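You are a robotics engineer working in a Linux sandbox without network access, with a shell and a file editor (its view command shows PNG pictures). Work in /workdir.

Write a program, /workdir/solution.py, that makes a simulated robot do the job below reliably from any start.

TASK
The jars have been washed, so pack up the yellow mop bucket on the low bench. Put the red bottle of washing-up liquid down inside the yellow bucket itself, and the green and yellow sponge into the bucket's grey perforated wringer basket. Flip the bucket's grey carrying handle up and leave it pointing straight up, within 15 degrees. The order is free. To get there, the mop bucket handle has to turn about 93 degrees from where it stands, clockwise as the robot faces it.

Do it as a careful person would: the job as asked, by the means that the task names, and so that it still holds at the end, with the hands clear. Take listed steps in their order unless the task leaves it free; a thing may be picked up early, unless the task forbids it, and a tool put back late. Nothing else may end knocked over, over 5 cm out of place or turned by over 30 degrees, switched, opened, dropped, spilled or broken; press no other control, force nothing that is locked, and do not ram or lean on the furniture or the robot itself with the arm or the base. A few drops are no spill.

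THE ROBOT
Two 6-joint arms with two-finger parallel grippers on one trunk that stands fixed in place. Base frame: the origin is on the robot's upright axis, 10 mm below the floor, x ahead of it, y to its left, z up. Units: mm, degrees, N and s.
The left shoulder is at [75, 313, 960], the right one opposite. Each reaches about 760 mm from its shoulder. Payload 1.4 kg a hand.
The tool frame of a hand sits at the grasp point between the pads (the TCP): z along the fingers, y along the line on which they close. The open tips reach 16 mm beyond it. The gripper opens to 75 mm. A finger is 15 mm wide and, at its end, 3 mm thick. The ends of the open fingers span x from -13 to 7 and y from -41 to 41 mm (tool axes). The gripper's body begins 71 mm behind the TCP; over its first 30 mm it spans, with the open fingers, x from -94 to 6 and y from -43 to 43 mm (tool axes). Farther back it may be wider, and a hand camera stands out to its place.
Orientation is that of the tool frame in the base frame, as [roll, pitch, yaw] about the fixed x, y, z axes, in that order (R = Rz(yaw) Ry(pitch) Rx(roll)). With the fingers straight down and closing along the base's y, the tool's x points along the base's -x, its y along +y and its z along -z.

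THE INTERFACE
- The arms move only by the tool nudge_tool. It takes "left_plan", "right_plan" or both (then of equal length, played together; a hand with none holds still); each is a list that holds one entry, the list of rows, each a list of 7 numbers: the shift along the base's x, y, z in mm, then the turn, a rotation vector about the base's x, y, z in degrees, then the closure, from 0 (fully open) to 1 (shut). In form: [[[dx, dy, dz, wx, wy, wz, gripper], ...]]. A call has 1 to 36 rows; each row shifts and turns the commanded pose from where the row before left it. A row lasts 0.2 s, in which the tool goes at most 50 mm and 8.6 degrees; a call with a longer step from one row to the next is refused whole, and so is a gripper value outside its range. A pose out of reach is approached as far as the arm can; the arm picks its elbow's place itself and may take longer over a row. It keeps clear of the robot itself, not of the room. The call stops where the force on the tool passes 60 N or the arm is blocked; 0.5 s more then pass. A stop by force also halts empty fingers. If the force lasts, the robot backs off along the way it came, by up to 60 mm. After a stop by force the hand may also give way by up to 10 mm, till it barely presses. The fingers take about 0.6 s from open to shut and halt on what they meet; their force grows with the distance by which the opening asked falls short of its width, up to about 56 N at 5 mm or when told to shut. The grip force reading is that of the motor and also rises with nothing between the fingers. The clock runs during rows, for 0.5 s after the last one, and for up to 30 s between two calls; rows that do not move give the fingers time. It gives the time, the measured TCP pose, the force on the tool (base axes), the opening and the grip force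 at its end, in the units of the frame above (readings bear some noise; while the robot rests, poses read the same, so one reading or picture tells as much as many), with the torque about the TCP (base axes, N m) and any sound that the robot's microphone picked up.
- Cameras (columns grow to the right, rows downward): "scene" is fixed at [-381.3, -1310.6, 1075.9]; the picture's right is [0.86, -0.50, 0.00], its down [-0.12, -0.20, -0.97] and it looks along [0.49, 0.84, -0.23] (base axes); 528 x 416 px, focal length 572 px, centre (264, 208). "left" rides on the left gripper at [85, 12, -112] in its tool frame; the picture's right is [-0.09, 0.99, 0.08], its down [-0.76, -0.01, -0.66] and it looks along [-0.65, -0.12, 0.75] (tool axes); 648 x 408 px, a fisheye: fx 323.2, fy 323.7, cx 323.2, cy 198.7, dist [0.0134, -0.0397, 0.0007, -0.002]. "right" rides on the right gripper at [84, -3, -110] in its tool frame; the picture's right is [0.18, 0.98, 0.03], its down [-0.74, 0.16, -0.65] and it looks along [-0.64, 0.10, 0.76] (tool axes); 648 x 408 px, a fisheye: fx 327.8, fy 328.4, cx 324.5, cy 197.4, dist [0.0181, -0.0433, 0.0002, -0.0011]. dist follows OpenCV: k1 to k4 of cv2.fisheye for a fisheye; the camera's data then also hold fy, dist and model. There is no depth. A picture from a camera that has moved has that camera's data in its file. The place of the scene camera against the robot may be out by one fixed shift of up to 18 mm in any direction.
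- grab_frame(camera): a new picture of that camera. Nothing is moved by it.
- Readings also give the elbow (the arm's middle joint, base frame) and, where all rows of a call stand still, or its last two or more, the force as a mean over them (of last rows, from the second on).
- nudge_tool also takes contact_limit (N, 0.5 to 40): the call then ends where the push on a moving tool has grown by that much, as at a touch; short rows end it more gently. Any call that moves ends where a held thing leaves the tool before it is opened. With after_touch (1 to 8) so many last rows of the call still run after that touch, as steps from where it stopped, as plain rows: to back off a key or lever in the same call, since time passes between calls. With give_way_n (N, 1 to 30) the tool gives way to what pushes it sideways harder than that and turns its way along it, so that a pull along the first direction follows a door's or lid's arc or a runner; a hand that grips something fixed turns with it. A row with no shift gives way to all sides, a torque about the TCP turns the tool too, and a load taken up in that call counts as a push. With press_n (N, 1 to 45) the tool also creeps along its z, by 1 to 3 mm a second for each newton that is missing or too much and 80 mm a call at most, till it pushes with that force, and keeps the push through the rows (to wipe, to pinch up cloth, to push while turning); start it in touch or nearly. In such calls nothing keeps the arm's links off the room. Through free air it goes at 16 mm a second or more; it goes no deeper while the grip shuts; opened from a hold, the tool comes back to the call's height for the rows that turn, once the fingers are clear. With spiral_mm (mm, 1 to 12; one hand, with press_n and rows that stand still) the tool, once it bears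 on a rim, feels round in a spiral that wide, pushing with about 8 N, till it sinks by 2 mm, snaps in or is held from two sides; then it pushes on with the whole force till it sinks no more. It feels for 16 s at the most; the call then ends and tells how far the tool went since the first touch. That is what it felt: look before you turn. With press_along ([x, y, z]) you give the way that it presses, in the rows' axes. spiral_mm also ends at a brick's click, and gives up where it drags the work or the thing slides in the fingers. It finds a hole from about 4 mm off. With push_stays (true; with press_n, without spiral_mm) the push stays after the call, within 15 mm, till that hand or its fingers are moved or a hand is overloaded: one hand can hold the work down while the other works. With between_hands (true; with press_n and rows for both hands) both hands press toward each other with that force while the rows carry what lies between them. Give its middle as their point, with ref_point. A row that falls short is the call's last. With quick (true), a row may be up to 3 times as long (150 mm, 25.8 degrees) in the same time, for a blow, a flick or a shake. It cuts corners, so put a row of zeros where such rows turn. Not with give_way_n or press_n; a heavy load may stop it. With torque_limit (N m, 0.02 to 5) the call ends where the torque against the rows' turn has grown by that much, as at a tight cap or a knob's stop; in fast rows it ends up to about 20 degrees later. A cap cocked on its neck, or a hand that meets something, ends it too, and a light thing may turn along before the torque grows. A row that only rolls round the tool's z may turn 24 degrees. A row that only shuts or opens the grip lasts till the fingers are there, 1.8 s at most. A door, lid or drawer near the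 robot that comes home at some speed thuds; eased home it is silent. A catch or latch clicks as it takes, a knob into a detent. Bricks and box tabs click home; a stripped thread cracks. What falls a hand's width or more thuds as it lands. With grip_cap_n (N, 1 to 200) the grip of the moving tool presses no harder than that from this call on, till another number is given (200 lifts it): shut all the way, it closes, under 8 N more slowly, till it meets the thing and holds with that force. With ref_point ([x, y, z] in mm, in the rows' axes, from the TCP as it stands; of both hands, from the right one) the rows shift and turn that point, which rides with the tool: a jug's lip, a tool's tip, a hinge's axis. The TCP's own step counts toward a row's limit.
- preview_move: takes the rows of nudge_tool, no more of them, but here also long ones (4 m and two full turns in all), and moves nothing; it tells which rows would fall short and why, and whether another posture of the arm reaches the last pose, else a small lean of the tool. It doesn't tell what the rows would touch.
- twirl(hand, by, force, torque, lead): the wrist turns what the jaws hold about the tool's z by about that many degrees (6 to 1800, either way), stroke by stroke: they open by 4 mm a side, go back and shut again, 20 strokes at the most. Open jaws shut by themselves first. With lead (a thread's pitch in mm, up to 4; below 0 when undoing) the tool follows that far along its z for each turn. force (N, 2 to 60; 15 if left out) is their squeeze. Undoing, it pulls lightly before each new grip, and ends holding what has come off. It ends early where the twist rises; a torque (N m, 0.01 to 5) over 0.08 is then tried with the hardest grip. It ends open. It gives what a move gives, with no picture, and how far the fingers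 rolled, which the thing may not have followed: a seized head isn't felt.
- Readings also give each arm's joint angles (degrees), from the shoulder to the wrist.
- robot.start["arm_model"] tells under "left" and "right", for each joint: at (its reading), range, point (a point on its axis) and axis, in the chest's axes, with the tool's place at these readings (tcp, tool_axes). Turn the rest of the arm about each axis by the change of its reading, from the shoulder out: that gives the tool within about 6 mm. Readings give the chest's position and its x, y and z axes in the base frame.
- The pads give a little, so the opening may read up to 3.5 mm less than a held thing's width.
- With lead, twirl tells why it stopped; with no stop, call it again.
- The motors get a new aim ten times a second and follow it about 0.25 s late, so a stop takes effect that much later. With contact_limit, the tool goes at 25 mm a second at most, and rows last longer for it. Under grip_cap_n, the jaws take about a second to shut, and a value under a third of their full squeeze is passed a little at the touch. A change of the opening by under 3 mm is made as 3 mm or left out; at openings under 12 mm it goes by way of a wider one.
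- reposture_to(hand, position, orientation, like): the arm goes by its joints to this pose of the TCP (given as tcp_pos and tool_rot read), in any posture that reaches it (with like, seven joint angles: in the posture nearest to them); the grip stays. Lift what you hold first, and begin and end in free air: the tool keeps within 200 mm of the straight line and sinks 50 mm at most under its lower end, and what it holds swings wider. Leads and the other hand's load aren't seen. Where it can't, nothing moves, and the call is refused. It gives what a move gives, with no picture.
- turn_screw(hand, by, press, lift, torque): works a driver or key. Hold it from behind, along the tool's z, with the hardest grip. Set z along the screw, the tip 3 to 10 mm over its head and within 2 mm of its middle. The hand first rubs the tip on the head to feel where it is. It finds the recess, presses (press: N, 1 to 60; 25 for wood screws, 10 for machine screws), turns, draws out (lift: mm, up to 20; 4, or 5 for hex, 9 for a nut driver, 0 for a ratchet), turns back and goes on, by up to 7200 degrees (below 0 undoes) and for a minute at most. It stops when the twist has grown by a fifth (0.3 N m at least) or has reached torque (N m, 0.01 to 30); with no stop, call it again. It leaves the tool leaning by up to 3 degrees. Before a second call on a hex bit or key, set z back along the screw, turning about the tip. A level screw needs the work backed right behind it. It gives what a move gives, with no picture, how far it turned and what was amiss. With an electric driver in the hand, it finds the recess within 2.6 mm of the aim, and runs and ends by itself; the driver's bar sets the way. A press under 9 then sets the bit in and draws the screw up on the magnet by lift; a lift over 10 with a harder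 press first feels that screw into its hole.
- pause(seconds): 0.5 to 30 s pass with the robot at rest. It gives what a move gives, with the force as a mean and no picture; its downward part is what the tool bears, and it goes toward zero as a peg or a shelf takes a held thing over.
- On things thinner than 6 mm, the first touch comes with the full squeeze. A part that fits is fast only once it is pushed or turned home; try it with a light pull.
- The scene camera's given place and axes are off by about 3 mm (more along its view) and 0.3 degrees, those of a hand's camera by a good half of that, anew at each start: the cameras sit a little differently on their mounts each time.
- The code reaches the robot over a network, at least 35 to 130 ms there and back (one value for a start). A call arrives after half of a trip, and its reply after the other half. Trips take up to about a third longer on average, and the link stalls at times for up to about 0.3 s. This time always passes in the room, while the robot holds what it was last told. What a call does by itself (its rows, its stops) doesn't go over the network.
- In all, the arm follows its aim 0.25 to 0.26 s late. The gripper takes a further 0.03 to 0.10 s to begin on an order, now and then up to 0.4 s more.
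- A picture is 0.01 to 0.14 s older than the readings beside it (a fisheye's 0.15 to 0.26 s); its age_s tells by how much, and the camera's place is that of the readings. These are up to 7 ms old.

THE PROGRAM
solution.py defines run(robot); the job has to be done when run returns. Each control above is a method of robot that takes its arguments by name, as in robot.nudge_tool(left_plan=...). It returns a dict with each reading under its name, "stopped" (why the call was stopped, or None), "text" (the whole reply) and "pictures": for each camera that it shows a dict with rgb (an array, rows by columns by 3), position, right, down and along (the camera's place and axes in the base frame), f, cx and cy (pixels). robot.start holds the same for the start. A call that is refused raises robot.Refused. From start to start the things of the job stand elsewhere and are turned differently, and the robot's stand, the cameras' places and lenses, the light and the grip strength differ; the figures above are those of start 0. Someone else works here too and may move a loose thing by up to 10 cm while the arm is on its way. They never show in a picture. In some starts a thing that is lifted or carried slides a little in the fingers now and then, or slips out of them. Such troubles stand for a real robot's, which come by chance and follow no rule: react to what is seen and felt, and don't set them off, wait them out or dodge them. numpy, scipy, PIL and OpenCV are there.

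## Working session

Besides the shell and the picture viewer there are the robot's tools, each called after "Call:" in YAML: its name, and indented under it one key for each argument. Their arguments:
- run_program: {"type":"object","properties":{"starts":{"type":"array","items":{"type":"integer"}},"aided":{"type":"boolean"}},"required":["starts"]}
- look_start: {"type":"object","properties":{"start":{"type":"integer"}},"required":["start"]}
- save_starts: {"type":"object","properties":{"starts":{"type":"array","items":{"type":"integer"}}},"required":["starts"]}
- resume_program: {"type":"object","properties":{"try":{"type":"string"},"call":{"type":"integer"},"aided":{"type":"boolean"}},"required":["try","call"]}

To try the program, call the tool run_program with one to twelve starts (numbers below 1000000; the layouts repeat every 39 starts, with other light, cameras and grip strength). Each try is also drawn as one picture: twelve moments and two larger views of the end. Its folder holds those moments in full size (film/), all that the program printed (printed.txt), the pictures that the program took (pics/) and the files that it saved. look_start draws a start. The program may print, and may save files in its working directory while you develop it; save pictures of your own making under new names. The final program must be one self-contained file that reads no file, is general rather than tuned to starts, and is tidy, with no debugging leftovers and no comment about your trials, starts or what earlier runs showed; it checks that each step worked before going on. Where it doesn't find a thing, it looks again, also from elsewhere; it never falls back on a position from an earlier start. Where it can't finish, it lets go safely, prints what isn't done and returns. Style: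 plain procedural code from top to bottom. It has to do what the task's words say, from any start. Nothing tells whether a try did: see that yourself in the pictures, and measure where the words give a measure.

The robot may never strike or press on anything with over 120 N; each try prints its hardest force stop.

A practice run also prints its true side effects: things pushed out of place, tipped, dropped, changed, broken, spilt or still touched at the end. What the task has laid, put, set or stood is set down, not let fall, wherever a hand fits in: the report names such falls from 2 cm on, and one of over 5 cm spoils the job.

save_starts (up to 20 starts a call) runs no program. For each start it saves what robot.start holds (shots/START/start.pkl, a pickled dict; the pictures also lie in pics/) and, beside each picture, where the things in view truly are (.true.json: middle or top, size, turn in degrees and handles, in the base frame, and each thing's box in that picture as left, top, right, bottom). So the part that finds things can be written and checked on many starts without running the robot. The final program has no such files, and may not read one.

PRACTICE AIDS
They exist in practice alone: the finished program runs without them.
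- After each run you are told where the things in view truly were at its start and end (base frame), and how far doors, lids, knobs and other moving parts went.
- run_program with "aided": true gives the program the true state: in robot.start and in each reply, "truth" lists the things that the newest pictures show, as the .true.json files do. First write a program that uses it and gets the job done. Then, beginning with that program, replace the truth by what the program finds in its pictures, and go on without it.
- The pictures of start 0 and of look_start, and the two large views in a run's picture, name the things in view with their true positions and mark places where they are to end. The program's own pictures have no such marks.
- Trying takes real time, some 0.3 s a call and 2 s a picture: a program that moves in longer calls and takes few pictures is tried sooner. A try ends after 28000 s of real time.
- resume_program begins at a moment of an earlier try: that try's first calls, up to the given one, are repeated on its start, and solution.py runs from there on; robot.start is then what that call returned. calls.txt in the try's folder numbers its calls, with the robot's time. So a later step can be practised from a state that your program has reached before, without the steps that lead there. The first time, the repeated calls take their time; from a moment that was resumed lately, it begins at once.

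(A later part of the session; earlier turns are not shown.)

```bash
cd /workdir; wc -l src/*.py dev.py; cat src/a_head.py src/b_cam.py src/c_bucket.py
```

```text
  126 src/a_head.py
  120 src/b_cam.py
  165 src/c_bucket.py
  105 src/e_room.py
  155 src/f_things.py
  134 src/g_move.py
  182 src/h_plan.py
  307 src/i_steps.py
   82 dev.py
 1376 total
"""Packs the mop bucket: bottle into the bucket, sponge into the wringer basket, handle upright.

Lengths are in mm and angles in degrees; a pose is a 4 x 4 matrix. The dict `w` holds all that is known about
the robot and the room. The bucket's frame lies on the bench under its middle, with x toward the basket.
"""
from contextlib import suppress

import cv2
import numpy as np
from scipy.ndimage import map_coordinates
from scipy.spatial.transform import Rotation

UP = np.array([0.0, 0.0, 1.0])

# The arms. Joints: azimuth, shoulder, elbow, wrist pitch, wrist yaw, roll.
SIDE = {'left': 1.0, 'right': -1.0}
ARM_BASE = {hand: np.array([60.0, 300.0 * side, 960.0]) for hand, side in SIDE.items()}
SHOULDER, UPPER_ARM, FOREARM, WRIST, TOOL_Z, TOOL_X, ELBOW_BEND = 20.0, 264.0, 252.2, 74.0, 166.5, 44.0, 13.76
JOINT_MIN = np.array([-140.0, -80.0, 20.0, -88.0, 10.0, -118.0])
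JOINT_MAX = np.array([140.0, 117.9, 170.0, 88.0, 170.0, 118.0])
STIFFNESS = np.array([80.0, 80.0, 80.0, 10.0, 10.0, 10.0])  # N m / rad
FRICTION = np.array([0.15, 0.85, 0.45, 0.4, 0.3, 0.25])  # how far a joint stays behind its order
PARK = {hand: np.array([35.0 * side, -10, 95, 70, 90, 0]) for hand, side in SIDE.items()}
OPEN = 75.0

# The bucket: half-axes and heights of its rings.
RIM, FOOT, WALL_TOP = (184.5, 135.8, 261.5), (153.7, 112.7, 4.0), (178.0, 131.4, 258.0)
BASKET_X, BASKET_RIM, BASKET_FLOOR = 64.5, (107.5, 107.5, 290.5), (64.0, 64.0, 157.0)
HANDLE, HANDLE_BAR, HINGE_Z, HANDLE_DOWN = (194.5, 143.0, 0.0), (8.7, 4.3), 246.0, 93.0

# The bottle's rings from foot to nozzle, the big jar's radius over its height, and the ways in which the loose
# things can rest: how far they are tipped, and the heights of their middle and of their coloured part.
BOTTLE = [(36, 22, 0), (38.5, 23.5, 20), (35, 23, 90), (38, 24.5, 112), (37.5, 24, 130), (26, 19, 153), (11, 11, 193),
          (15.4, 15.4, 193), (15.4, 15.4, 210), (8, 8, 225)]
JAR = [0, 80, 170, 240, 300, 345, 385, 420, 444], [115, 150, 175, 182, 172, 148, 152, 145, 122]
CAP, RELEASE = 90.0, {'bottle': 44.0, 'sponge': 70.0}  # the cap over the bottle's middle; openings that let go
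SHADES = {'bottle': [('bottle', 0.3, 0.2), ('bottle', 0.45, 0.17)], 'sponge': [('sponge', 0.1, 0.07), ('yellow', 0.4, 0.35)]}
RESTS = {'bottle': [((0, 0, 0), 112, 150), ((90, 0, 0), 25, 25)],
         'sponge': [((0, 0, 0), 16, 30), ((90, 0, 0), 30, 30), ((180, 0, 0), 15, 20), ((0, 90, 0), 45, 45)]}


# ---------------------------------------------------------------- poses and kinematics

def unit(v):
    v = np.asarray(v, float)
    return v / (np.linalg.norm(v, axis=-1, keepdims=True) + 1e-12)


def sin(a):
    return np.sin(np.radians(a))


def cos(a):
    return np.cos(np.radians(a))


def atan2(y, x):
    return np.degrees(np.arctan2(y, x))


def vec(x, y, z):
    return np.stack(np.broadcast_arrays(x, y, z), -1).astype(float)


def pose(axes=np.eye(3), place=(0, 0, 0)):
    place = np.asarray(place, float)
    T = np.zeros(np.broadcast_shapes(axes.shape[:-2], place.shape[:-1]) + (4, 4))
    T[..., :3, :3], T[..., :3, 3], T[..., 3, 3] = axes, place, 1
    return T


def shift(place):
    return pose(place=place)


def turn(rotvec):
    rotvec = np.array(rotvec, float)
    axes = Rotation.from_rotvec(rotvec.reshape(-1, 3), degrees=True).as_matrix()
    return pose(axes.reshape(rotvec.shape + (3,)))


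def turn_between(A, B):
    return Rotation.from_matrix(B[..., :3, :3] @ np.swapaxes(A[..., :3, :3], -1, -2)).as_rotvec(degrees=True)


def inv(T):
    axes = np.swapaxes(T[..., :3, :3], -1, -2)
    return pose(axes, -(axes @ T[..., :3, 3:])[..., 0])


def carry(T, points):
    """Points (n x 3) given in the frame T, in the frame that T is given in."""
    return points @ np.swapaxes(T[..., :3, :3], -1, -2) + T[..., None, :3, 3]


def arm_shape(hand, q):
    """The tool's pose, and the elbow, the wrist's two joints and its motor."""
    out, across = vec(cos(q[..., 0]), sin(q[..., 0]), 0), vec(-sin(q[..., 0]), cos(q[..., 0]), 0)
    shoulder, elbow, pitch, yaw, roll = (q[..., i:i + 1] for i in range(1, 6))
    upper, fore, link, x0 = (sin(a) * out + cos(a) * UP for a in (
        shoulder, shoulder + elbow - ELBOW_BEND, shoulder + elbow + pitch, shoulder + elbow + pitch + 90))
    at_elbow = ARM_BASE[hand] + SHOULDER * out + UPPER_ARM * upper
    at_pitch = at_elbow + FOREARM * fore
    at_yaw = at_pitch + WRIST * link
    z = sin(yaw) * link + cos(yaw) * across
    x = cos(roll) * x0 + sin(roll) * np.cross(z, x0)
    tool = pose(np.stack([x, np.cross(z, x), z], -1), at_yaw + TOOL_Z * z + TOOL_X * x)
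    return tool, (at_elbow, at_pitch, at_yaw, at_yaw - 58 * x0)


def arm_joints(hand, T):
    """Joint angles for a tool pose. Beyond reach the elbow's angle goes on falling, below its range."""
    x, z = T[..., :3, 0], T[..., :3, 2]
    wrist = T[..., :3, 3] - TOOL_Z * z - TOOL_X * x - ARM_BASE[hand]
    azimuth = atan2(wrist[..., 1], wrist[..., 0])
    out, across = vec(cos(azimuth), sin(azimuth), 0), vec(-sin(azimuth), cos(azimuth), 0)
    yaw = np.degrees(np.arccos(np.clip((z * across).sum(-1), -1, 1)))
    link = atan2((z * out).sum(-1), z[..., 2]) % 360
    r, h = (wrist * out).sum(-1) - SHOULDER - WRIST * sin(link), wrist[..., 2] - WRIST * cos(link)
    c = (r * r + h * h - UPPER_ARM ** 2 - FOREARM ** 2) / (2 * UPPER_ARM * FOREARM)
    bend = np.degrees(np.arccos(np.clip(c, -1, 1)))
    shoulder = atan2(r, h) - atan2(FOREARM * sin(bend), UPPER_ARM + FOREARM * cos(bend))
    x0 = vec(cos(link) * cos(azimuth), cos(link) * sin(azimuth), -sin(link))
    roll = atan2((x * np.cross(z, x0)).sum(-1), (x * x0).sum(-1))
    elbow = bend + ELBOW_BEND
    return np.stack([azimuth, shoulder, elbow - 100 * np.maximum(c - 1, 0), link - shoulder - elbow, yaw, roll], -1)


# ---------------------------------------------------------------- what is truly where
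# One Kalman filter holds the bucket's place and turn, the scene camera's error, and for each arm the errors of
# its six joint readings and a shift. Every picture of the bucket improves all of them.

SLOT = {'bucket': np.arange(0, 4), 'scene': np.arange(4, 10), 'left': np.arange(10, 19), 'right': np.arange(19, 28)}
DRIFT = {'scene': np.zeros(6), 'left': np.r_[[0.12] * 3, [0.3] * 3, [0.7] * 3]}
DRIFT['right'] = DRIFT['left']


def first_covariance():
    """Joint errors turn a hand by degrees, yet they largely cancel in the place of its fingertips."""
    cov = np.diag(np.r_[100, 100, 30, 30, [0.3] * 3, [8] * 3, ([2.5] * 6 + [3] * 3) * 2] ** 2.0)
    q = np.array([0.0, 45, 90, 35, 90, 0])
    lever = (arm_shape('left', q + np.eye(6))[0] - arm_shape('left', q)[0])[:, :3, 3] / [4, 7, 4]
    for hand in SIDE:
        joints = np.ix_(SLOT[hand][:6], SLOT[hand][:6])
        cov[joints] = np.linalg.inv(np.linalg.inv(cov[joints]) + lever @ lever.T)
    return cov


def bucket_pose(state):
    return shift(state[..., :3]) @ turn(vec(0, 0, state[..., 3]))


def read_pose(w, hand):
    axes = Rotation.from_euler('xyz', w['read'][hand + '_tool_rot'], degrees=True).as_matrix()
    return pose(axes, w['read'][hand + '_tcp_pos'])


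def true_pose(state, hand, q):
    """Where the tool truly is when its joints read q."""
    error = state[..., SLOT[hand]]
    return shift(error[..., 6:]) @ arm_shape(hand, q + error[..., :6])[0]


def joints_for(w, hand, T):
    """What the joints have to read for the tool to be truly at T, and the degrees they then have to spare."""
    error = w['state'][SLOT[hand]]
    true = arm_joints(hand, shift(-error[6:]) @ T)
    q = true - error[:6]
    return q, np.minimum(np.minimum(q - JOINT_MIN, JOINT_MAX - q).min(-1), true[..., 2] - JOINT_MIN[2])


def joints_now(w, hand):
    return arm_joints(hand, read_pose(w, hand))


def tool_pose(w, hand):
    return true_pose(w['state'], hand, joints_now(w, hand))


# ---------------------------------------------------------------- pictures

def project(view, points):
    """Pixels of points given in the camera's frame."""
    r = np.hypot(points[..., 0], points[..., 1]) + 1e-9
    if view.get('model') == 'fisheye':
        t = np.minimum(np.arctan2(r, points[..., 2]), 1.45)
        scale = t * np.polyval([*view['dist'][::-1], 1], t * t) / r
    else:
        scale = 1 / np.maximum(points[..., 2], 1)
    return points[..., :2] * scale[..., None] * [view['f'], view.get('fy', view['f'])] + [view['cx'], view['cy']]


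def sight(view, pixels):
    """Directions, in the camera's frame, in which pixels look."""
    xy = (np.asarray(pixels, float) - [view['cx'], view['cy']]) / [view['f'], view.get('fy', view['f'])]
    d = np.linalg.norm(xy, axis=-1) + 1e-9
    if view.get('model') == 'fisheye':
        t = np.linspace(0, 1.45, 400)
        return unit(vec(xy[..., 0], xy[..., 1], d / np.tan(np.interp(d, t * np.polyval([*view['dist'][::-1], 1], t * t), t))))
    return unit(vec(xy[..., 0], xy[..., 1], 1))


def sample(image, pixels, order=1):
    return map_coordinates(image, [pixels[..., 1], pixels[..., 0]], order=order)


def outline(view, solids):
    """The pixels covered by convex solids, each given by points in the camera's frame."""
    mask = np.zeros(view['rgb'].shape[:2], np.uint8)
    for points in solids:
        cv2.fillConvexPoly(mask, cv2.convexHull(np.round(project(view, points) * 16).astype(np.int32)), 1, 8, 4)
    return mask


def make_view(w, camera, picture):
    """A picture with its camera's data, its colour maps and the part of it that the gripper leaves free."""
    view = dict(picture, camera=camera)
    u, _, v = np.linalg.svd(np.column_stack([picture['right'], picture['down'], picture['along']]))
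    view['given'] = pose(u @ v, picture['position'])
    free = np.ones(view['rgb'].shape[:2], np.uint8)
    if camera in SIDE:
        view['joints'] = joints_now(w, camera)
        view['mount'] = w['mount'][camera] = inv(read_pose(w, camera)) @ view['given']
        finger = np.array([[-9, -1, 17], [8, -1, 15], [8, 3, 15], [9, -1, -68], [9, 25, -68], [9, 24, -52],
                           [-96, -1, -68], [-96, -1, -55]]) + [0, w['read'][camera + '_width'] / 2, 0]
        body = vec(*np.meshgrid([-60, 9], np.linspace(-62, 62, 7), [-63, -120])).reshape(-1, 3)
        free -= outline(view, [carry(inv(view['mount']), part) for part in (finger, finger * [1, -1, 1], body)])
        rows, columns = np.indices(free.shape)
        free[np.hypot(columns - view['cx'], rows - view['cy']) > 1.02 * view['f']] = 0
    view['free'] = cv2.erode(free, np.ones((7, 7), np.uint8), borderValue=0).astype(np.float32)
    r, g, b = cv2.split(cv2.GaussianBlur(view['rgb'].astype(np.float32), (0, 0), 0.6))
    yellow = np.minimum(r, 1.3 * g) - b - 2 * np.maximum(0, g - 1.15 * r) - np.maximum(0, r - 1.5 * g)
    view['yellow'] = np.clip(yellow / (np.maximum(r, g) + 12) / 0.6, 0, 1)
    view['chroma'] = (r ** 1.5 + g ** 1.5) / 2 - b ** 1.5
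    r, g, b = cv2.split(cv2.GaussianBlur(view['rgb'].astype(np.float32), (0, 0), 1.0))
    view['bottle'] = (r - np.maximum(g, b)) / (r + 30)
    view['sponge'] = (g - np.maximum(r, 0.35 * r + 0.65 * b)) / (g + 20)
    view['light'] = np.log(r + g + b + 20)
    return view


def camera_pose(state, view):
    if view['camera'] in SIDE:
        return true_pose(state, view['camera'], view['joints']) @ view['mount']
    error = state[..., SLOT['scene']]
    return shift(error[..., 3:]) @ view['given'] @ turn(error[..., :3])


# ---------------------------------------------------------------- seeing the bucket

REACHES = 36, 26, 18, 13, 9, 5, 3, 3  # how many pixels away an edge is sought, round by round


def ring(size, angles, x=0.0):
    return vec(x + size[0] * cos(angles), size[1] * sin(angles), size[2])


def handle_frame(angle):
    """The handle's frame in the bucket's, at an angle from upright. The bow lies toward its -y."""
    return shift(HINGE_Z * UP) @ turn(vec(np.asarray(angle) - 90, 0, 0))


def bucket_tubes(angle):
    """Rim, foot, basket rim and handle, as (frame, centre line, half-width, half-height)."""
    return [(pose(), ring(RIM, np.linspace(0, 360, 121)), 3.6, 7.9),
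            (pose(), ring(FOOT, np.linspace(0, 360, 61)), 4.0, 4.0),
            (pose(), ring(BASKET_RIM, np.linspace(0, 360, 73), BASKET_X), 4.0, 1.0),
            (handle_frame(angle), ring(HANDLE, np.linspace(180, 360, 61)), *HANDLE_BAR)]


def draw_bucket(view, in_camera, angle):
    """Which part shows in each pixel: 1 rim, 2 wall, 3 basket rim, 4 handle, 5 the rest of the basket."""
    around = np.linspace(0, 360, 49)
    wall = np.linspace(np.add(FOOT, [4, 4, -2]), WALL_TOP, 7)
    basket = np.linspace(BASKET_FLOOR, np.add(BASKET_RIM, -3), 4)
    parts = [(2, [ring(size, around) for size in [(0, 0, 0), *wall]]),
             (5, [ring(size, around, BASKET_X) for size in [(0, 0, BASKET_FLOOR[2]), *basket]])]
    for direction in (-90, 0, 90):
        clip = vec([[108], [130], [130], [108]], [-25, 25], [[290], [290], [262], [262]])
        parts.append((5, carry(shift([BASKET_X, 0, 0]) @ turn(direction * UP), clip)))
    for label, (frame, line, width, height) in enumerate(bucket_tubes(angle), 1):
        side = np.cross(unit(np.gradient(line, axis=0)), UP)
        parts.append((label, [carry(frame, line + width * cos(a) * side + 1.1 * height * sin(a) * UP)[::2]
                              for a in range(0, 361, 60)]))
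    quads, labels = [], []
    for label, grid in parts:
        grid = np.array(grid)
        quads.extend(np.stack([grid[:-1, :-1], grid[:-1, 1:], grid[1:, 1:], grid[1:, :-1]], 2).reshape(-1, 4, 3))
        labels.extend([label] * (len(quads) - len(labels)))
    quads = carry(in_camera, np.array(quads))
    corners = np.round(project(view, quads) * 16).astype(np.int32)
    image = np.zeros(view['free'].shape, np.uint8)
    for i in np.argsort(-np.linalg.norm(quads.mean(1), axis=1)):
        cv2.fillConvexPoly(image, corners[i], labels[i], 8, 4)
    return image


def bucket_contours(eye, angle):
    """Points on the contours seen from `eye`, their outward normals and their parts' labels."""
    found = []
    for label, (frame, line, width, height) in enumerate(bucket_tubes(angle), 1):
        line, up = carry(frame, line), frame[:3, 2]
        along = unit(np.gradient(line, axis=0))
        side, normal = np.cross(along, up), unit(np.cross(along, line - eye))
        a, b = width * (normal * side).sum(1, keepdims=True), height * (normal * up).sum(1, keepdims=True)
        offset = (width * a * side + height * b * up) / np.hypot(a, b)
        found += [(line + s * offset, s * normal, np.full(len(line), label)) for s in (1, -1)]
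    low, high = ring(np.add(FOOT, [4, 4, 0]), np.arange(361)), ring(WALL_TOP, np.arange(361))
    normal = unit(np.cross(np.gradient(low + high, axis=0), high - low))
    for i in np.nonzero(np.diff((normal * ((low + high) / 2 - eye)).sum(1) > 0))[0]:
        found.append((np.linspace(low[i], high[i], 18)[1:15], np.tile(normal[i], (14, 1)), np.full(14, 2)))
    return [np.concatenate(column) for column in zip(*found)]


def match_edges(view, in_camera, angle, reach):
    """For the contour points with yellow on just one side: the nearest such edge within `reach` pixels."""
    points, normals, labels = bucket_contours(inv(in_camera)[:3, 3], angle)
    drawn = draw_bucket(view, in_camera, angle)
    pixels = project(view, carry(in_camera, points))
    across = unit(project(view, carry(in_camera, points + normals)) - pixels)
    inner, outer, beyond = (sample(drawn, pixels + d * across, 0) for d in (-1.2, 2.2, 4))
    is_yellow = np.array([False, True, True, False, False, False])
    keep = (inner == labels) & (is_yellow[outer] != is_yellow[labels]) & (is_yellow[beyond] == is_yellow[outer])
    keep &= sample(view['free'], pixels, 0) > 0
    points, pixels, across = points[keep], pixels[keep], across[keep] * np.where(is_yellow[labels[keep]], -1, 1)[:, None]
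    steps, taps = np.arange(-reach - 1.5, reach + 1.6, 0.25), np.arange(-6, 7)
    kernel = taps * np.exp(-taps ** 2 / 18) / 8.1
    scan = pixels[:, None] + steps[:, None] * across[:, None]
    coarse, fine = (np.lib.stride_tricks.sliding_window_view(sample(view[key], scan), 13, axis=1) @ kernel
                    for key in ('yellow', 'chroma'))
    steps = steps[6:-6]
    best = (coarse * np.exp(-0.5 * (steps / reach) ** 2)).argmax(1)
    strong = coarse[np.arange(len(best)), best] > 0.1
    best = np.where(abs(steps - steps[best, None]) <= 2.5, fine, -np.inf).argmax(1)
    return points[strong], (pixels + steps[best, None] * across)[strong], across[strong], len(points)


def fit_bucket(view, state, cov, angle, reaches):
    """One update of the filter. Gives the new state and covariance, and how well the picture bears them out."""
    used = np.r_[SLOT['bucket'], SLOT[view['camera']]]
    nudges = np.vstack([np.zeros(len(state)), 1e-3 * np.eye(len(state))[used]])
    prior, new = np.linalg.inv(cov), state.copy()
    for reach in reaches:
        points, edges, across, expected = match_edges(view, inv(camera_pose(new, view)) @ bucket_pose(new), angle, reach)
        distance = np.linalg.norm(carry(bucket_pose(new), points) - camera_pose(new, view)[:3, 3], axis=1)
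        scale = np.maximum(max(reach / 4, 0.7), 0.55 * view['f'] / distance)
        for _ in range(4):
            in_camera = inv(camera_pose(new + nudges, view)) @ bucket_pose(new + nudges)
            miss = ((project(view, carry(in_camera, points)) - edges) * across).sum(-1)
            slope = np.zeros((len(state), len(points)))
            slope[used] = (miss[1:] - miss[0]) / 1e-3
            weight = 0.25 / (scale ** 2 + miss[0] ** 2)
            information = prior + (slope * weight) @ slope.T
            new -= np.linalg.solve(information, slope @ (weight * miss[0]) + prior @ (new - state))
    hits = int((abs(miss[0]) < 1.6 * scale).sum())
    return {'state': new, 'cov': np.linalg.inv(information), 'hits': hits, 'share': hits / max(expected, 1),
            'expected': expected, 'surprise': (new - state) @ prior @ (new - state)}


def guess_buckets(view, state):
    """The few places and turns of the bucket that best explain the yellow in a picture."""
    grid = np.stack(np.meshgrid(np.arange(200, 800, 18), np.arange(-400, 620, 18), [state[2]],
                                np.arange(0, 360, 20)), -1).reshape(-1, 4).astype(float)
    inside = np.vstack([ring((170, 122, 262), np.linspace(95, 265, 9)), ring((125, 95, 262), [135, 180, 225]),
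                        ring((135, 95, 30), np.arange(0, 360, 72))])
    basket = ring((75, 75, 290), np.arange(0, 360, 60), BASKET_X)
    around = ring((210, 160, 285), np.arange(0, 360, 30))
    in_camera, score = inv(camera_pose(state, view)) @ bucket_pose(grid), 0
    evidence = cv2.GaussianBlur((np.clip(3 * view['yellow'] - 1, 0, 1) - 0.4) * view['free'], (0, 0), 2)
    for points, weight in ((inside, 1.3), (basket, -0.6), (around, -0.7)):
        score = score + weight * sample(evidence, project(view, carry(in_camera, points)), 0).mean(1)
    guesses = []
    for _ in range(3):
        guesses.append(grid[score.argmax()])
        apart = grid - guesses[-1]
        score[(np.hypot(apart[:, 0], apart[:, 1]) < 80) & (cos(apart[:, 3]) > 0.7)] = -np.inf
    return guesses


def search_bucket(w, views):
    """Finds the bucket anew, wherever it stands, as the guess that all the views bear out best."""
    best = (0, None)
    for first in views:
        for guess in [w['state'][:4], *guess_buckets(first, w['state'])]:
            fit = {'state': np.r_[guess, w['state'][4:]], 'cov': w['cov'].copy()}
            fit['cov'][:4, :4] += np.diag([60.0, 60, 0, 25]) ** 2
            merit = 0
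            for view in sorted(views, key=lambda v: v is not first):
                better = fit_bucket(view, fit['state'], fit['cov'], w['handle'], REACHES)
                if better['hits'] >= 30 and better['share'] > 0.5:
                    fit, merit = better, merit + better['hits'] * better['share'] - better['surprise']
                elif view is first:
                    break
            best = max(best, (merit, fit), key=lambda entry: entry[0])
    if best[0] < 50:
        return False
    w['state'], w['cov'] = best[1]['state'], best[1]['cov']
    return True


def track_bucket(w, view):
    """Updates the filter from a view. Gives True, False if the view contradicts it, None if it shows too little."""
    drift = np.zeros(len(w['state']))
    drift[SLOT['bucket']], drift[SLOT[view['camera']]] = (0.7, 0.7, 0, 0.15), DRIFT[view['camera']]
    tight, loose = (fit_bucket(view, w['state'], w['cov'] + np.diag(slack * drift) ** 2, w['handle'], reaches)
                    for slack, reaches in ((1, REACHES[3:]), (5, REACHES)))
    fit = loose if loose['hits'] > 1.15 * tight['hits'] + 3 else tight
    if fit['hits'] >= 25 and fit['share'] > 0.5 and fit['surprise'] < 30:
        w['state'], w['cov'] = fit['state'], fit['cov']
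        return True
    return None if tight['expected'] < 45 else False
```

```bash
cd /workdir; cat src/e_room.py src/f_things.py
```

```text
# ---------------------------------------------------------------- room to move

def box_gap(*beyond):
    """The signed distance to a box, from how far a point lies beyond it along each axis."""
    beyond = np.array(np.broadcast_arrays(*beyond))
    return np.sqrt((np.maximum(beyond, 0) ** 2).sum(0)) + np.minimum(beyond.max(0), 0)


def ellipse_gap(x, y, a, b):
    k = np.hypot(x / a, y / b) + 1e-9
    return k * (k - 1) / (np.hypot(x / a ** 2, y / b ** 2) + 1e-11)


def bucket_gap(points):
    """The distance from points in the bucket's frame to the bucket with its basket."""
    x, y, z = np.moveaxis(points, -1, 0)
    wall = ellipse_gap(x, y, *WALL_TOP[:2]) + 0.075 * np.maximum(WALL_TOP[2] - z, 0)
    r = np.hypot(x - BASKET_X, y)
    up_basket = np.clip(0.31 * (r - 63) + 0.95 * (z - 156), 0, 139)
    return np.min([box_gap(abs(wall) - 2, z - 270), box_gap(abs(wall - 4) - 6, abs(z - 262) - 8),
                   np.hypot(r - 63 - 0.31 * up_basket, z - 156 - 0.95 * up_basket) - 2,
                   box_gap(r - 63, abs(z - 155) - 2), box_gap(abs(r - 108) - 4, abs(z - 287) - 4),
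                   box_gap(abs(r - 118) - 13, np.minimum(abs(x - BASKET_X), abs(y) + 99 * (x < 0)) - 25, abs(z - 276) - 14),
                   box_gap(abs(abs(x) - 190) - 12, abs(y) - 16, abs(z - 250) - 20)], axis=0)


def handle_gap(points):
    """The distance from points in the handle's frame to the handle."""
    x, y, z = np.moveaxis(points, -1, 0)
    return box_gap(abs(ellipse_gap(x, y, *HANDLE[:2])) - HANDLE_BAR[0], y - 8, abs(z) - HANDLE_BAR[1])


def hand_balls(width):
    """The gripper as balls (x, y, z, radius) in the tool's frame. The first 12 are its fingertips."""
    tip = [(4, 2, 13, 2), (-6, 2, 14, 2), (4, 3, 2, 3), (-13, 3, 1, 3), (3, 5, -10, 4), (-19, 4, -11, 4)]
    finger = [(1, 7, -24, 6), (-28, 5, -26, 5), (0, 10, -39, 8), (-42, 6, -42, 6), (-2, 12, -57, 10), (-25, 12, -58, 10),
              (-48, 11, -58, 10), (-68, 9, -58, 8), (-88, 6, -62, 6)]
    fingers = (np.array(tip + finger)[:, None] + [0, width / 2, 0, 0]) * [[1, 1, 1, 1], [1, -1, 1, 1]]
    body = [(x, y, -81, 12) for x in (-6, -27, -48, -69) for y in (-36, -12, 12, 36) if abs(y) > 12 or x in (-6, -69)]
    motor = [(-44, 0, z, 32) for z in (-112, -142, -172)]
    camera = [(x, 0, -128 + x / 12, 7) for x in (0, 20, 40, 60)] + [(88, 0, -118, 22)]
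    return np.vstack([fingers.reshape(-1, 4), body, motor, camera])


def arm_balls(hand, q, width):
    """Centres, measured from the grasp point, and radii of balls that fill the gripper, the wrist and the forearm."""
    tool, (elbow, pitch, yaw, motor) = arm_shape(hand, q)
    balls = hand_balls(width)
    links = [motor, (yaw + pitch) / 2] + [pitch + s * (elbow - pitch) for s in (0, 0.15, 0.3, 0.5, 0.7)]
    centres = np.concatenate([carry(tool, balls[:, :3]), np.stack(links, -2)], -2)
    return centres - tool[..., None, :3, 3], np.r_[balls[:, 3], [38] * len(links)]


def thing_balls(name):
    """Centres and radii of balls that fill a thing, about its middle."""
    if name == 'sponge':
        return vec(*np.meshgrid([-40, -14, 14, 40], [-25, 0, 25], [-10, 10])).reshape(-1, 3), np.full(24, 5)
    body = vec(*np.meshgrid([-14, 14], [0], [-92, -65, -38, -10, 18])).reshape(-1, 3)
    return np.vstack([body, vec(0, 0, [50, 75, 100])]), np.r_[[25] * 10, 25, 17, 15]


def gaps(w, points, angle=None, skip=None):
    """How far points are from the bucket, from its handle, from the bench, and from all else but the thing `skip`:
    the robot's trunk, the screens that hang over the back of the bench, the jar and the bottle."""
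    local = carry(inv(bucket_pose(w['state'])), points)
    (x, y, z), height = np.moveaxis(points, -1, 0), local[..., 2]
    others = [box_gap(x - 175, abs(y) - 420, abs(z - 835) - 38), np.hypot(x, y) - 75,
              box_gap(590 - np.hypot(x, y), 750 - height)]
    if w['jar'] is not None:
        beside = np.hypot(x - w['jar'][0], y - w['jar'][1]) - np.interp(height, *JAR)
        others.append(box_gap(beside, height - JAR[0][-1]))
    if w['bottle'] is not None and skip != 'bottle':
        x, y, z = np.moveaxis(carry(inv(w['bottle']), points), -1, 0)
        others.append(box_gap(np.hypot(x, y) - np.interp(z, [20, 80], [38, 15]), abs(z) - 113))
    on_handle = carry(inv(handle_frame(w['handle'] if angle is None else angle)), local)
    return np.array([bucket_gap(local), handle_gap(on_handle), height - 3, np.min(others, axis=0)])


def room(w, hand, T, width, angle=None, skip=None):
    """For poses of the tool: the degrees that the joints have to spare, and the gaps of each ball of the arm."""
    q, spare = joints_for(w, hand, T)
    points, radii = arm_balls(hand, q + w['state'][SLOT[hand][:6]], width)
    return spare, gaps(w, points + T[..., None, :3, 3], angle, skip) - radii


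def lack(value, wanted):
    return np.maximum(0, wanted - value)


def optimise(cost, low, high, rounds=60, size=120):
    """Differential evolution within bounds. `cost` takes all candidates at once."""
    random = np.random.default_rng(0)
    crowd = random.uniform(low, high, (8 * size, len(low)))
    costs = cost(crowd)
    crowd, costs = crowd[np.argsort(costs)[:size]], np.sort(costs)[:size]
    for _ in range(rounds):
        leaders = crowd[random.choice(np.argsort(costs)[:size // 6], size)]
        step = leaders - crowd + random.permutation(crowd) - random.permutation(crowd)
        trial = np.clip(crowd + random.uniform(0.3, 0.9, (size, 1)) * step * (random.random(crowd.shape) < 0.9), low, high)
        trial_costs = cost(trial)
        better = trial_costs < costs
        crowd[better], costs[better] = trial[better], trial_costs[better]
    return crowd[costs.argmin()], costs.min()


# ---------------------------------------------------------------- seeing the bottle, the sponge and the jar

def thing_solids(name):
    """A thing's convex parts about its middle, each with how much of it shows the thing's colour."""
    if name == 'sponge':
        corners = np.array([[45, 25], [40, 30]])[:, None] * [[1, 1], [1, -1], [-1, 1], [-1, -1]]
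        return [(share, vec(corners[..., :1], corners[..., 1:], z).reshape(-1, 3))
                for share, z in ((0.5, [-14, 9]), (1.0, [9, 15]))]
    around = np.arange(0, 360, 22.5)
    boxy = 1 + 0.07 * sin(2 * around[:, None]) ** 2 * [1, 1, 0]
    rings = [ring(size, around) * (boxy if size[0] > size[1] else 1) - 112 * UP for size in BOTTLE]
    return [(share, np.vstack(rings[first:last])) for share, first, last in ((0.5, 0, 3), (0.9, 2, 6), (0.9, 5, 7), (0, 7, 10))]


def bucket_parts(w, view):
    """Which part of the bucket shows in each pixel of a view."""
    return draw_bucket(view, inv(camera_pose(w['state'], view)) @ bucket_pose(w['state']), w['handle'])


def patches(w, view, name):
    """The pixels of the patches of a thing's colours that stand out from their surroundings, the clearest first."""
    clear, found = view['free'] * (cv2.dilate(bucket_parts(w, view), np.ones((5, 5))) == 0), []
    for key, least, step in SHADES[name]:
        _, labels, stats, _ = cv2.connectedComponentsWithStats((view[key] * clear > least).astype(np.uint8))
        for i in np.nonzero(stats[1:, 4] >= 40)[0] + 1:
            inside = (labels == i).astype(np.uint8)
            around = cv2.dilate(inside, np.ones((17, 17))) > cv2.dilate(inside, np.ones((9, 9)))
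            contrast = np.median(view[key][inside > 0]) - np.median(view[key][around & (clear > 0)].tolist() or [1])
            found.append((contrast / step, np.argwhere(inside)[:, ::-1]))
    return [pixels for contrast, pixels in sorted(found, key=lambda entry: -entry[0]) if contrast > 1]


def fit_thing(w, view, name, patch, poses, low, high):
    """The pose, out of `poses(p)`, whose outline matches a patch best, and how well (1 is perfect)."""
    to_camera, solids = inv(camera_pose(w['state'], view)), thing_solids(name)
    inside = np.zeros_like(view['free'])
    inside[patch[:, 1], patch[:, 0]] = 1
    bucket = cv2.dilate(bucket_parts(w, view), np.ones((5, 5))) > 0
    scale = 60 / np.ptp(patch, axis=0).max()
    offset = 70 - scale * patch.mean(0)
    colour, yellow, free, bucket, inside = (
        cv2.warpAffine(image.astype(np.float32), np.c_[scale * np.eye(2), offset], (140, 140))
        for image in (view[name], view['yellow'], view['free'], bucket, inside))
    level = max(np.percentile(colour[inside > 0.5], 70), 0.12)
    around = (cv2.dilate(inside, np.ones((31, 31))) - cv2.dilate(inside, np.ones((15, 15)))) > 0.5
    ground = np.clip(np.percentile(colour[around], 85), 0, 0.7 * level)
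    paint = np.clip(4 * (colour - ground) / (level - ground) - 1.2, 0, 1)
    if name == 'sponge':
        paint = np.maximum(paint * (yellow * bucket < 0.5), np.clip(2 * yellow - 0.4, 0, 0.5) * (1 - bucket))
    paint, seen = paint.astype(np.float32), ((free > 0.5) & ((bucket < 0.5) | (paint > 0.6))).astype(np.uint8)

    def drawings(p):
        parts = [carry(to_camera @ poses(p), points) for _, points in solids]
        corners = [np.round(16 * (scale * project(view, part) + offset)).astype(np.int32) for part in parts]
        for i, order in enumerate(np.argsort([-np.linalg.norm(part.mean(1), axis=1) for part in parts], axis=0).T):
            drawn = np.zeros_like(paint)
            for k in order:
                cv2.fillConvexPoly(drawn, cv2.convexHull(corners[k][i]), solids[k][0], 8, 4)
            yield drawn

    p, _ = optimise(lambda p: np.array([cv2.norm(drawn, paint, cv2.NORM_L2SQR, seen) for drawn in drawings(p)]),
                    low, high, 30, 12 * len(low))
    drawn = next(drawings(p[None]))
    zone = seen * (drawn + inside > 0)
    match = 1 - (zone * (drawn - paint) ** 2).sum() / ((zone * paint ** 2).sum() + 1)
    return poses(p[None])[0], match - lack((seen * drawn).sum() / (drawn.sum() + 1), 0.6)


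def spot_thing(w, view, name):
    """The pose of a thing that rests on the bench, or None if the view does not show it."""
    eye, bench, best = camera_pose(w['state'], view), w['state'][2] + 3, (0.72, None)
    for patch in patches(w, view, name):
        rays = sight(view, patch) @ eye[:3, :3].T
        ray = unit(rays.mean(0))
        for rank, (tipped, height, patch_height) in enumerate(RESTS[name]):
            distance = (bench + patch_height - eye[2, 3]) / min(ray[2], -1e-3)
            spot = (eye[:3, 3] + distance * ray)[:2]
            from_bucket = ellipse_gap(*(spot - w['state'][:2]) @ bucket_pose(w['state'])[:2, :2], *FOOT[:2])
            area = len(patch) * (distance / view['f']) ** 2
            if 300 < area < 16000 and 0 < from_bucket < 480 and np.hypot(spot[0], abs(spot[1]) - 300) < 780:
                resting = shift((bench + height) * UP) @ turn(tipped)
                T, match = fit_thing(w, view, name, patch, lambda p: shift(p * [1, 1, 0]) @ turn(p * UP) @ resting,
                                     [*spot - 60, -180], [*spot + 60, 180])
                best = max(best, (match - 0.05 * (rank > 0), T), key=lambda entry: entry[0])
        if best[1] is not None:
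            break
    return best[1]


def refit_thing(w, view, name, expected, slack):
    """The pose of a thing that is within `slack` (a shift and a turn, in its own frame) of where it is expected."""
    covered = outline(view, [carry(inv(camera_pose(w['state'], view)) @ expected, points) for _, points in thing_solids(name)])
    patch = max(patches(w, view, name), key=lambda pixels: sample(covered, pixels, 0).sum(), default=None)
    if patch is None:
        return None
    T, match = fit_thing(w, view, name, patch, lambda p: expected @ shift(p[:, :3]) @ turn(p[:, 3:]), -np.array(slack), slack)
    return T if match > 0.65 else None


def shows_packed(w, view, name):
    """Tells if the sponge's colours show inside the basket, or the bottle's or its cap's inside the bucket itself."""
    in_camera = inv(camera_pose(w['state'], view)) @ bucket_pose(w['state'])
    rim, x, part, size = (BASKET_RIM, BASKET_X, 5, 18) if name == 'sponge' else (WALL_TOP, 0, 2, 10)
    inside = outline(view, [carry(in_camera, ring(rim, np.arange(0, 360, 10), x))]) * (bucket_parts(w, view) == part)
    inside = cv2.erode(inside, np.ones((5, 5))) * view['free'] > 0
    if name == 'sponge':
        shows = (view['sponge'] > 0.08) | (view['yellow'] > 0.4)
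    else:
        red, light = (view[key] - np.median(view[key][inside].tolist() or [0]) for key in ('bottle', 'light'))
        shows = (red > 0.18) | (view['yellow'] < 0.4) & (light > 0)
    pixels = int(size * view['f'] / np.linalg.norm(carry(in_camera, vec([x], 0, 200)))) + 1
    disc = cv2.getStructuringElement(cv2.MORPH_ELLIPSE, (pixels, pixels))
    return bool(view['tracked'] and cv2.erode((shows & inside).astype(np.uint8), disc).any())


def spot_jar(w, views):
    """The middle of the big jar's foot, from its dark outline and its bright lid, or None if it is out of view."""
    grid = vec(*np.meshgrid(np.arange(200, 900, 8), np.arange(-850, 100, 8)), w['state'][2]).reshape(-1, 3)
    grid, score = grid[np.linalg.norm(grid - w['state'][:3], axis=1) > 330, None], 0
    z = np.linspace(0, 320, 14)
    r = np.interp(z, *JAR)
    radii, heights, dark = np.r_[r, r, [JAR[1][-1]] * 24], np.r_[z, z, [JAR[0][-1]] * 24], np.r_[[1] * 28, [-1] * 24]
    for view in views:
        eye = camera_pose(w['state'], view)
        x, y, height = np.moveaxis(eye[:3, 3] - grid, -1, 0)
        spread = np.degrees(np.arccos(np.clip((r + np.gradient(r, z) * (height - z)) / np.hypot(x, y), -1, 1)))
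        angles = atan2(y, x) + np.c_[spread, -spread, np.tile(np.arange(0, 360, 15), (len(grid), 1))]
        light = np.where(view['free'] > 0, view['light'], np.nan)
        inner, outer = (project(view, carry(inv(eye), grid + vec(size * cos(angles), size * sin(angles), heights)))
                        for size in (radii - 9, radii + 9))
        inner, outer = (sample(light, np.clip(pixels, 0, np.subtract(light.shape[::-1], 1)), 0) for pixels in (inner, outer))
        score = score + np.nansum(np.clip(dark * (outer - inner), -0.25, 0.25) - 0.06, axis=1)
    return grid[score.argmax(), 0] if score.max() > 0 else None


def spot_handle(w, views):
    """The angle from upright at which a smooth grey bar with two edges shows best, and how clearly."""
    angles, score = np.arange(-93, 93.1, 1.0), 0
    frames, line = bucket_pose(w['state']) @ handle_frame(angles), ring(HANDLE, np.linspace(195, 345, 61))
    along, up = unit(np.gradient(carry(frames, line), axis=1)), frames[:, None, :3, 2]
    for view in views:
        eye = camera_pose(w['state'], view)
        normal = unit(np.cross(along, carry(frames, line) - eye[:3, 3]))
        half = np.hypot(HANDLE_BAR[0] * (normal * np.cross(along, up)).sum(-1), HANDLE_BAR[1] * (normal * up).sum(-1))
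        middle, edge = (project(view, carry(inv(eye), carry(frames, line) + s * half[..., None] * normal)) for s in (0, 1))
        across, colours = edge - middle, np.log(cv2.GaussianBlur(view['rgb'].astype(np.float32), (0, 0), 0.8) + 10)
        inside, *beside = (np.stack([sample(channel, middle + s * (across + 3 * unit(across))) for channel in cv2.split(colours)], -1)
                           for s in (0, -1, 1))
        contrast = np.clip([np.linalg.norm(side - inside, axis=-1) for side in beside], 0, 0.4).mean(0)
        rough = np.clip(np.linalg.norm(np.gradient(inside, axis=1), axis=-1), 0, 0.2)
        merit = contrast - 0.12 - 2 * rough - 0.5 * np.clip(sample(view['yellow'], middle) - 0.4, 0, 1)
        score = score + (merit * sample(view['free'], middle, 0)).sum(1)
    return angles[score.argmax()], score.max()
```

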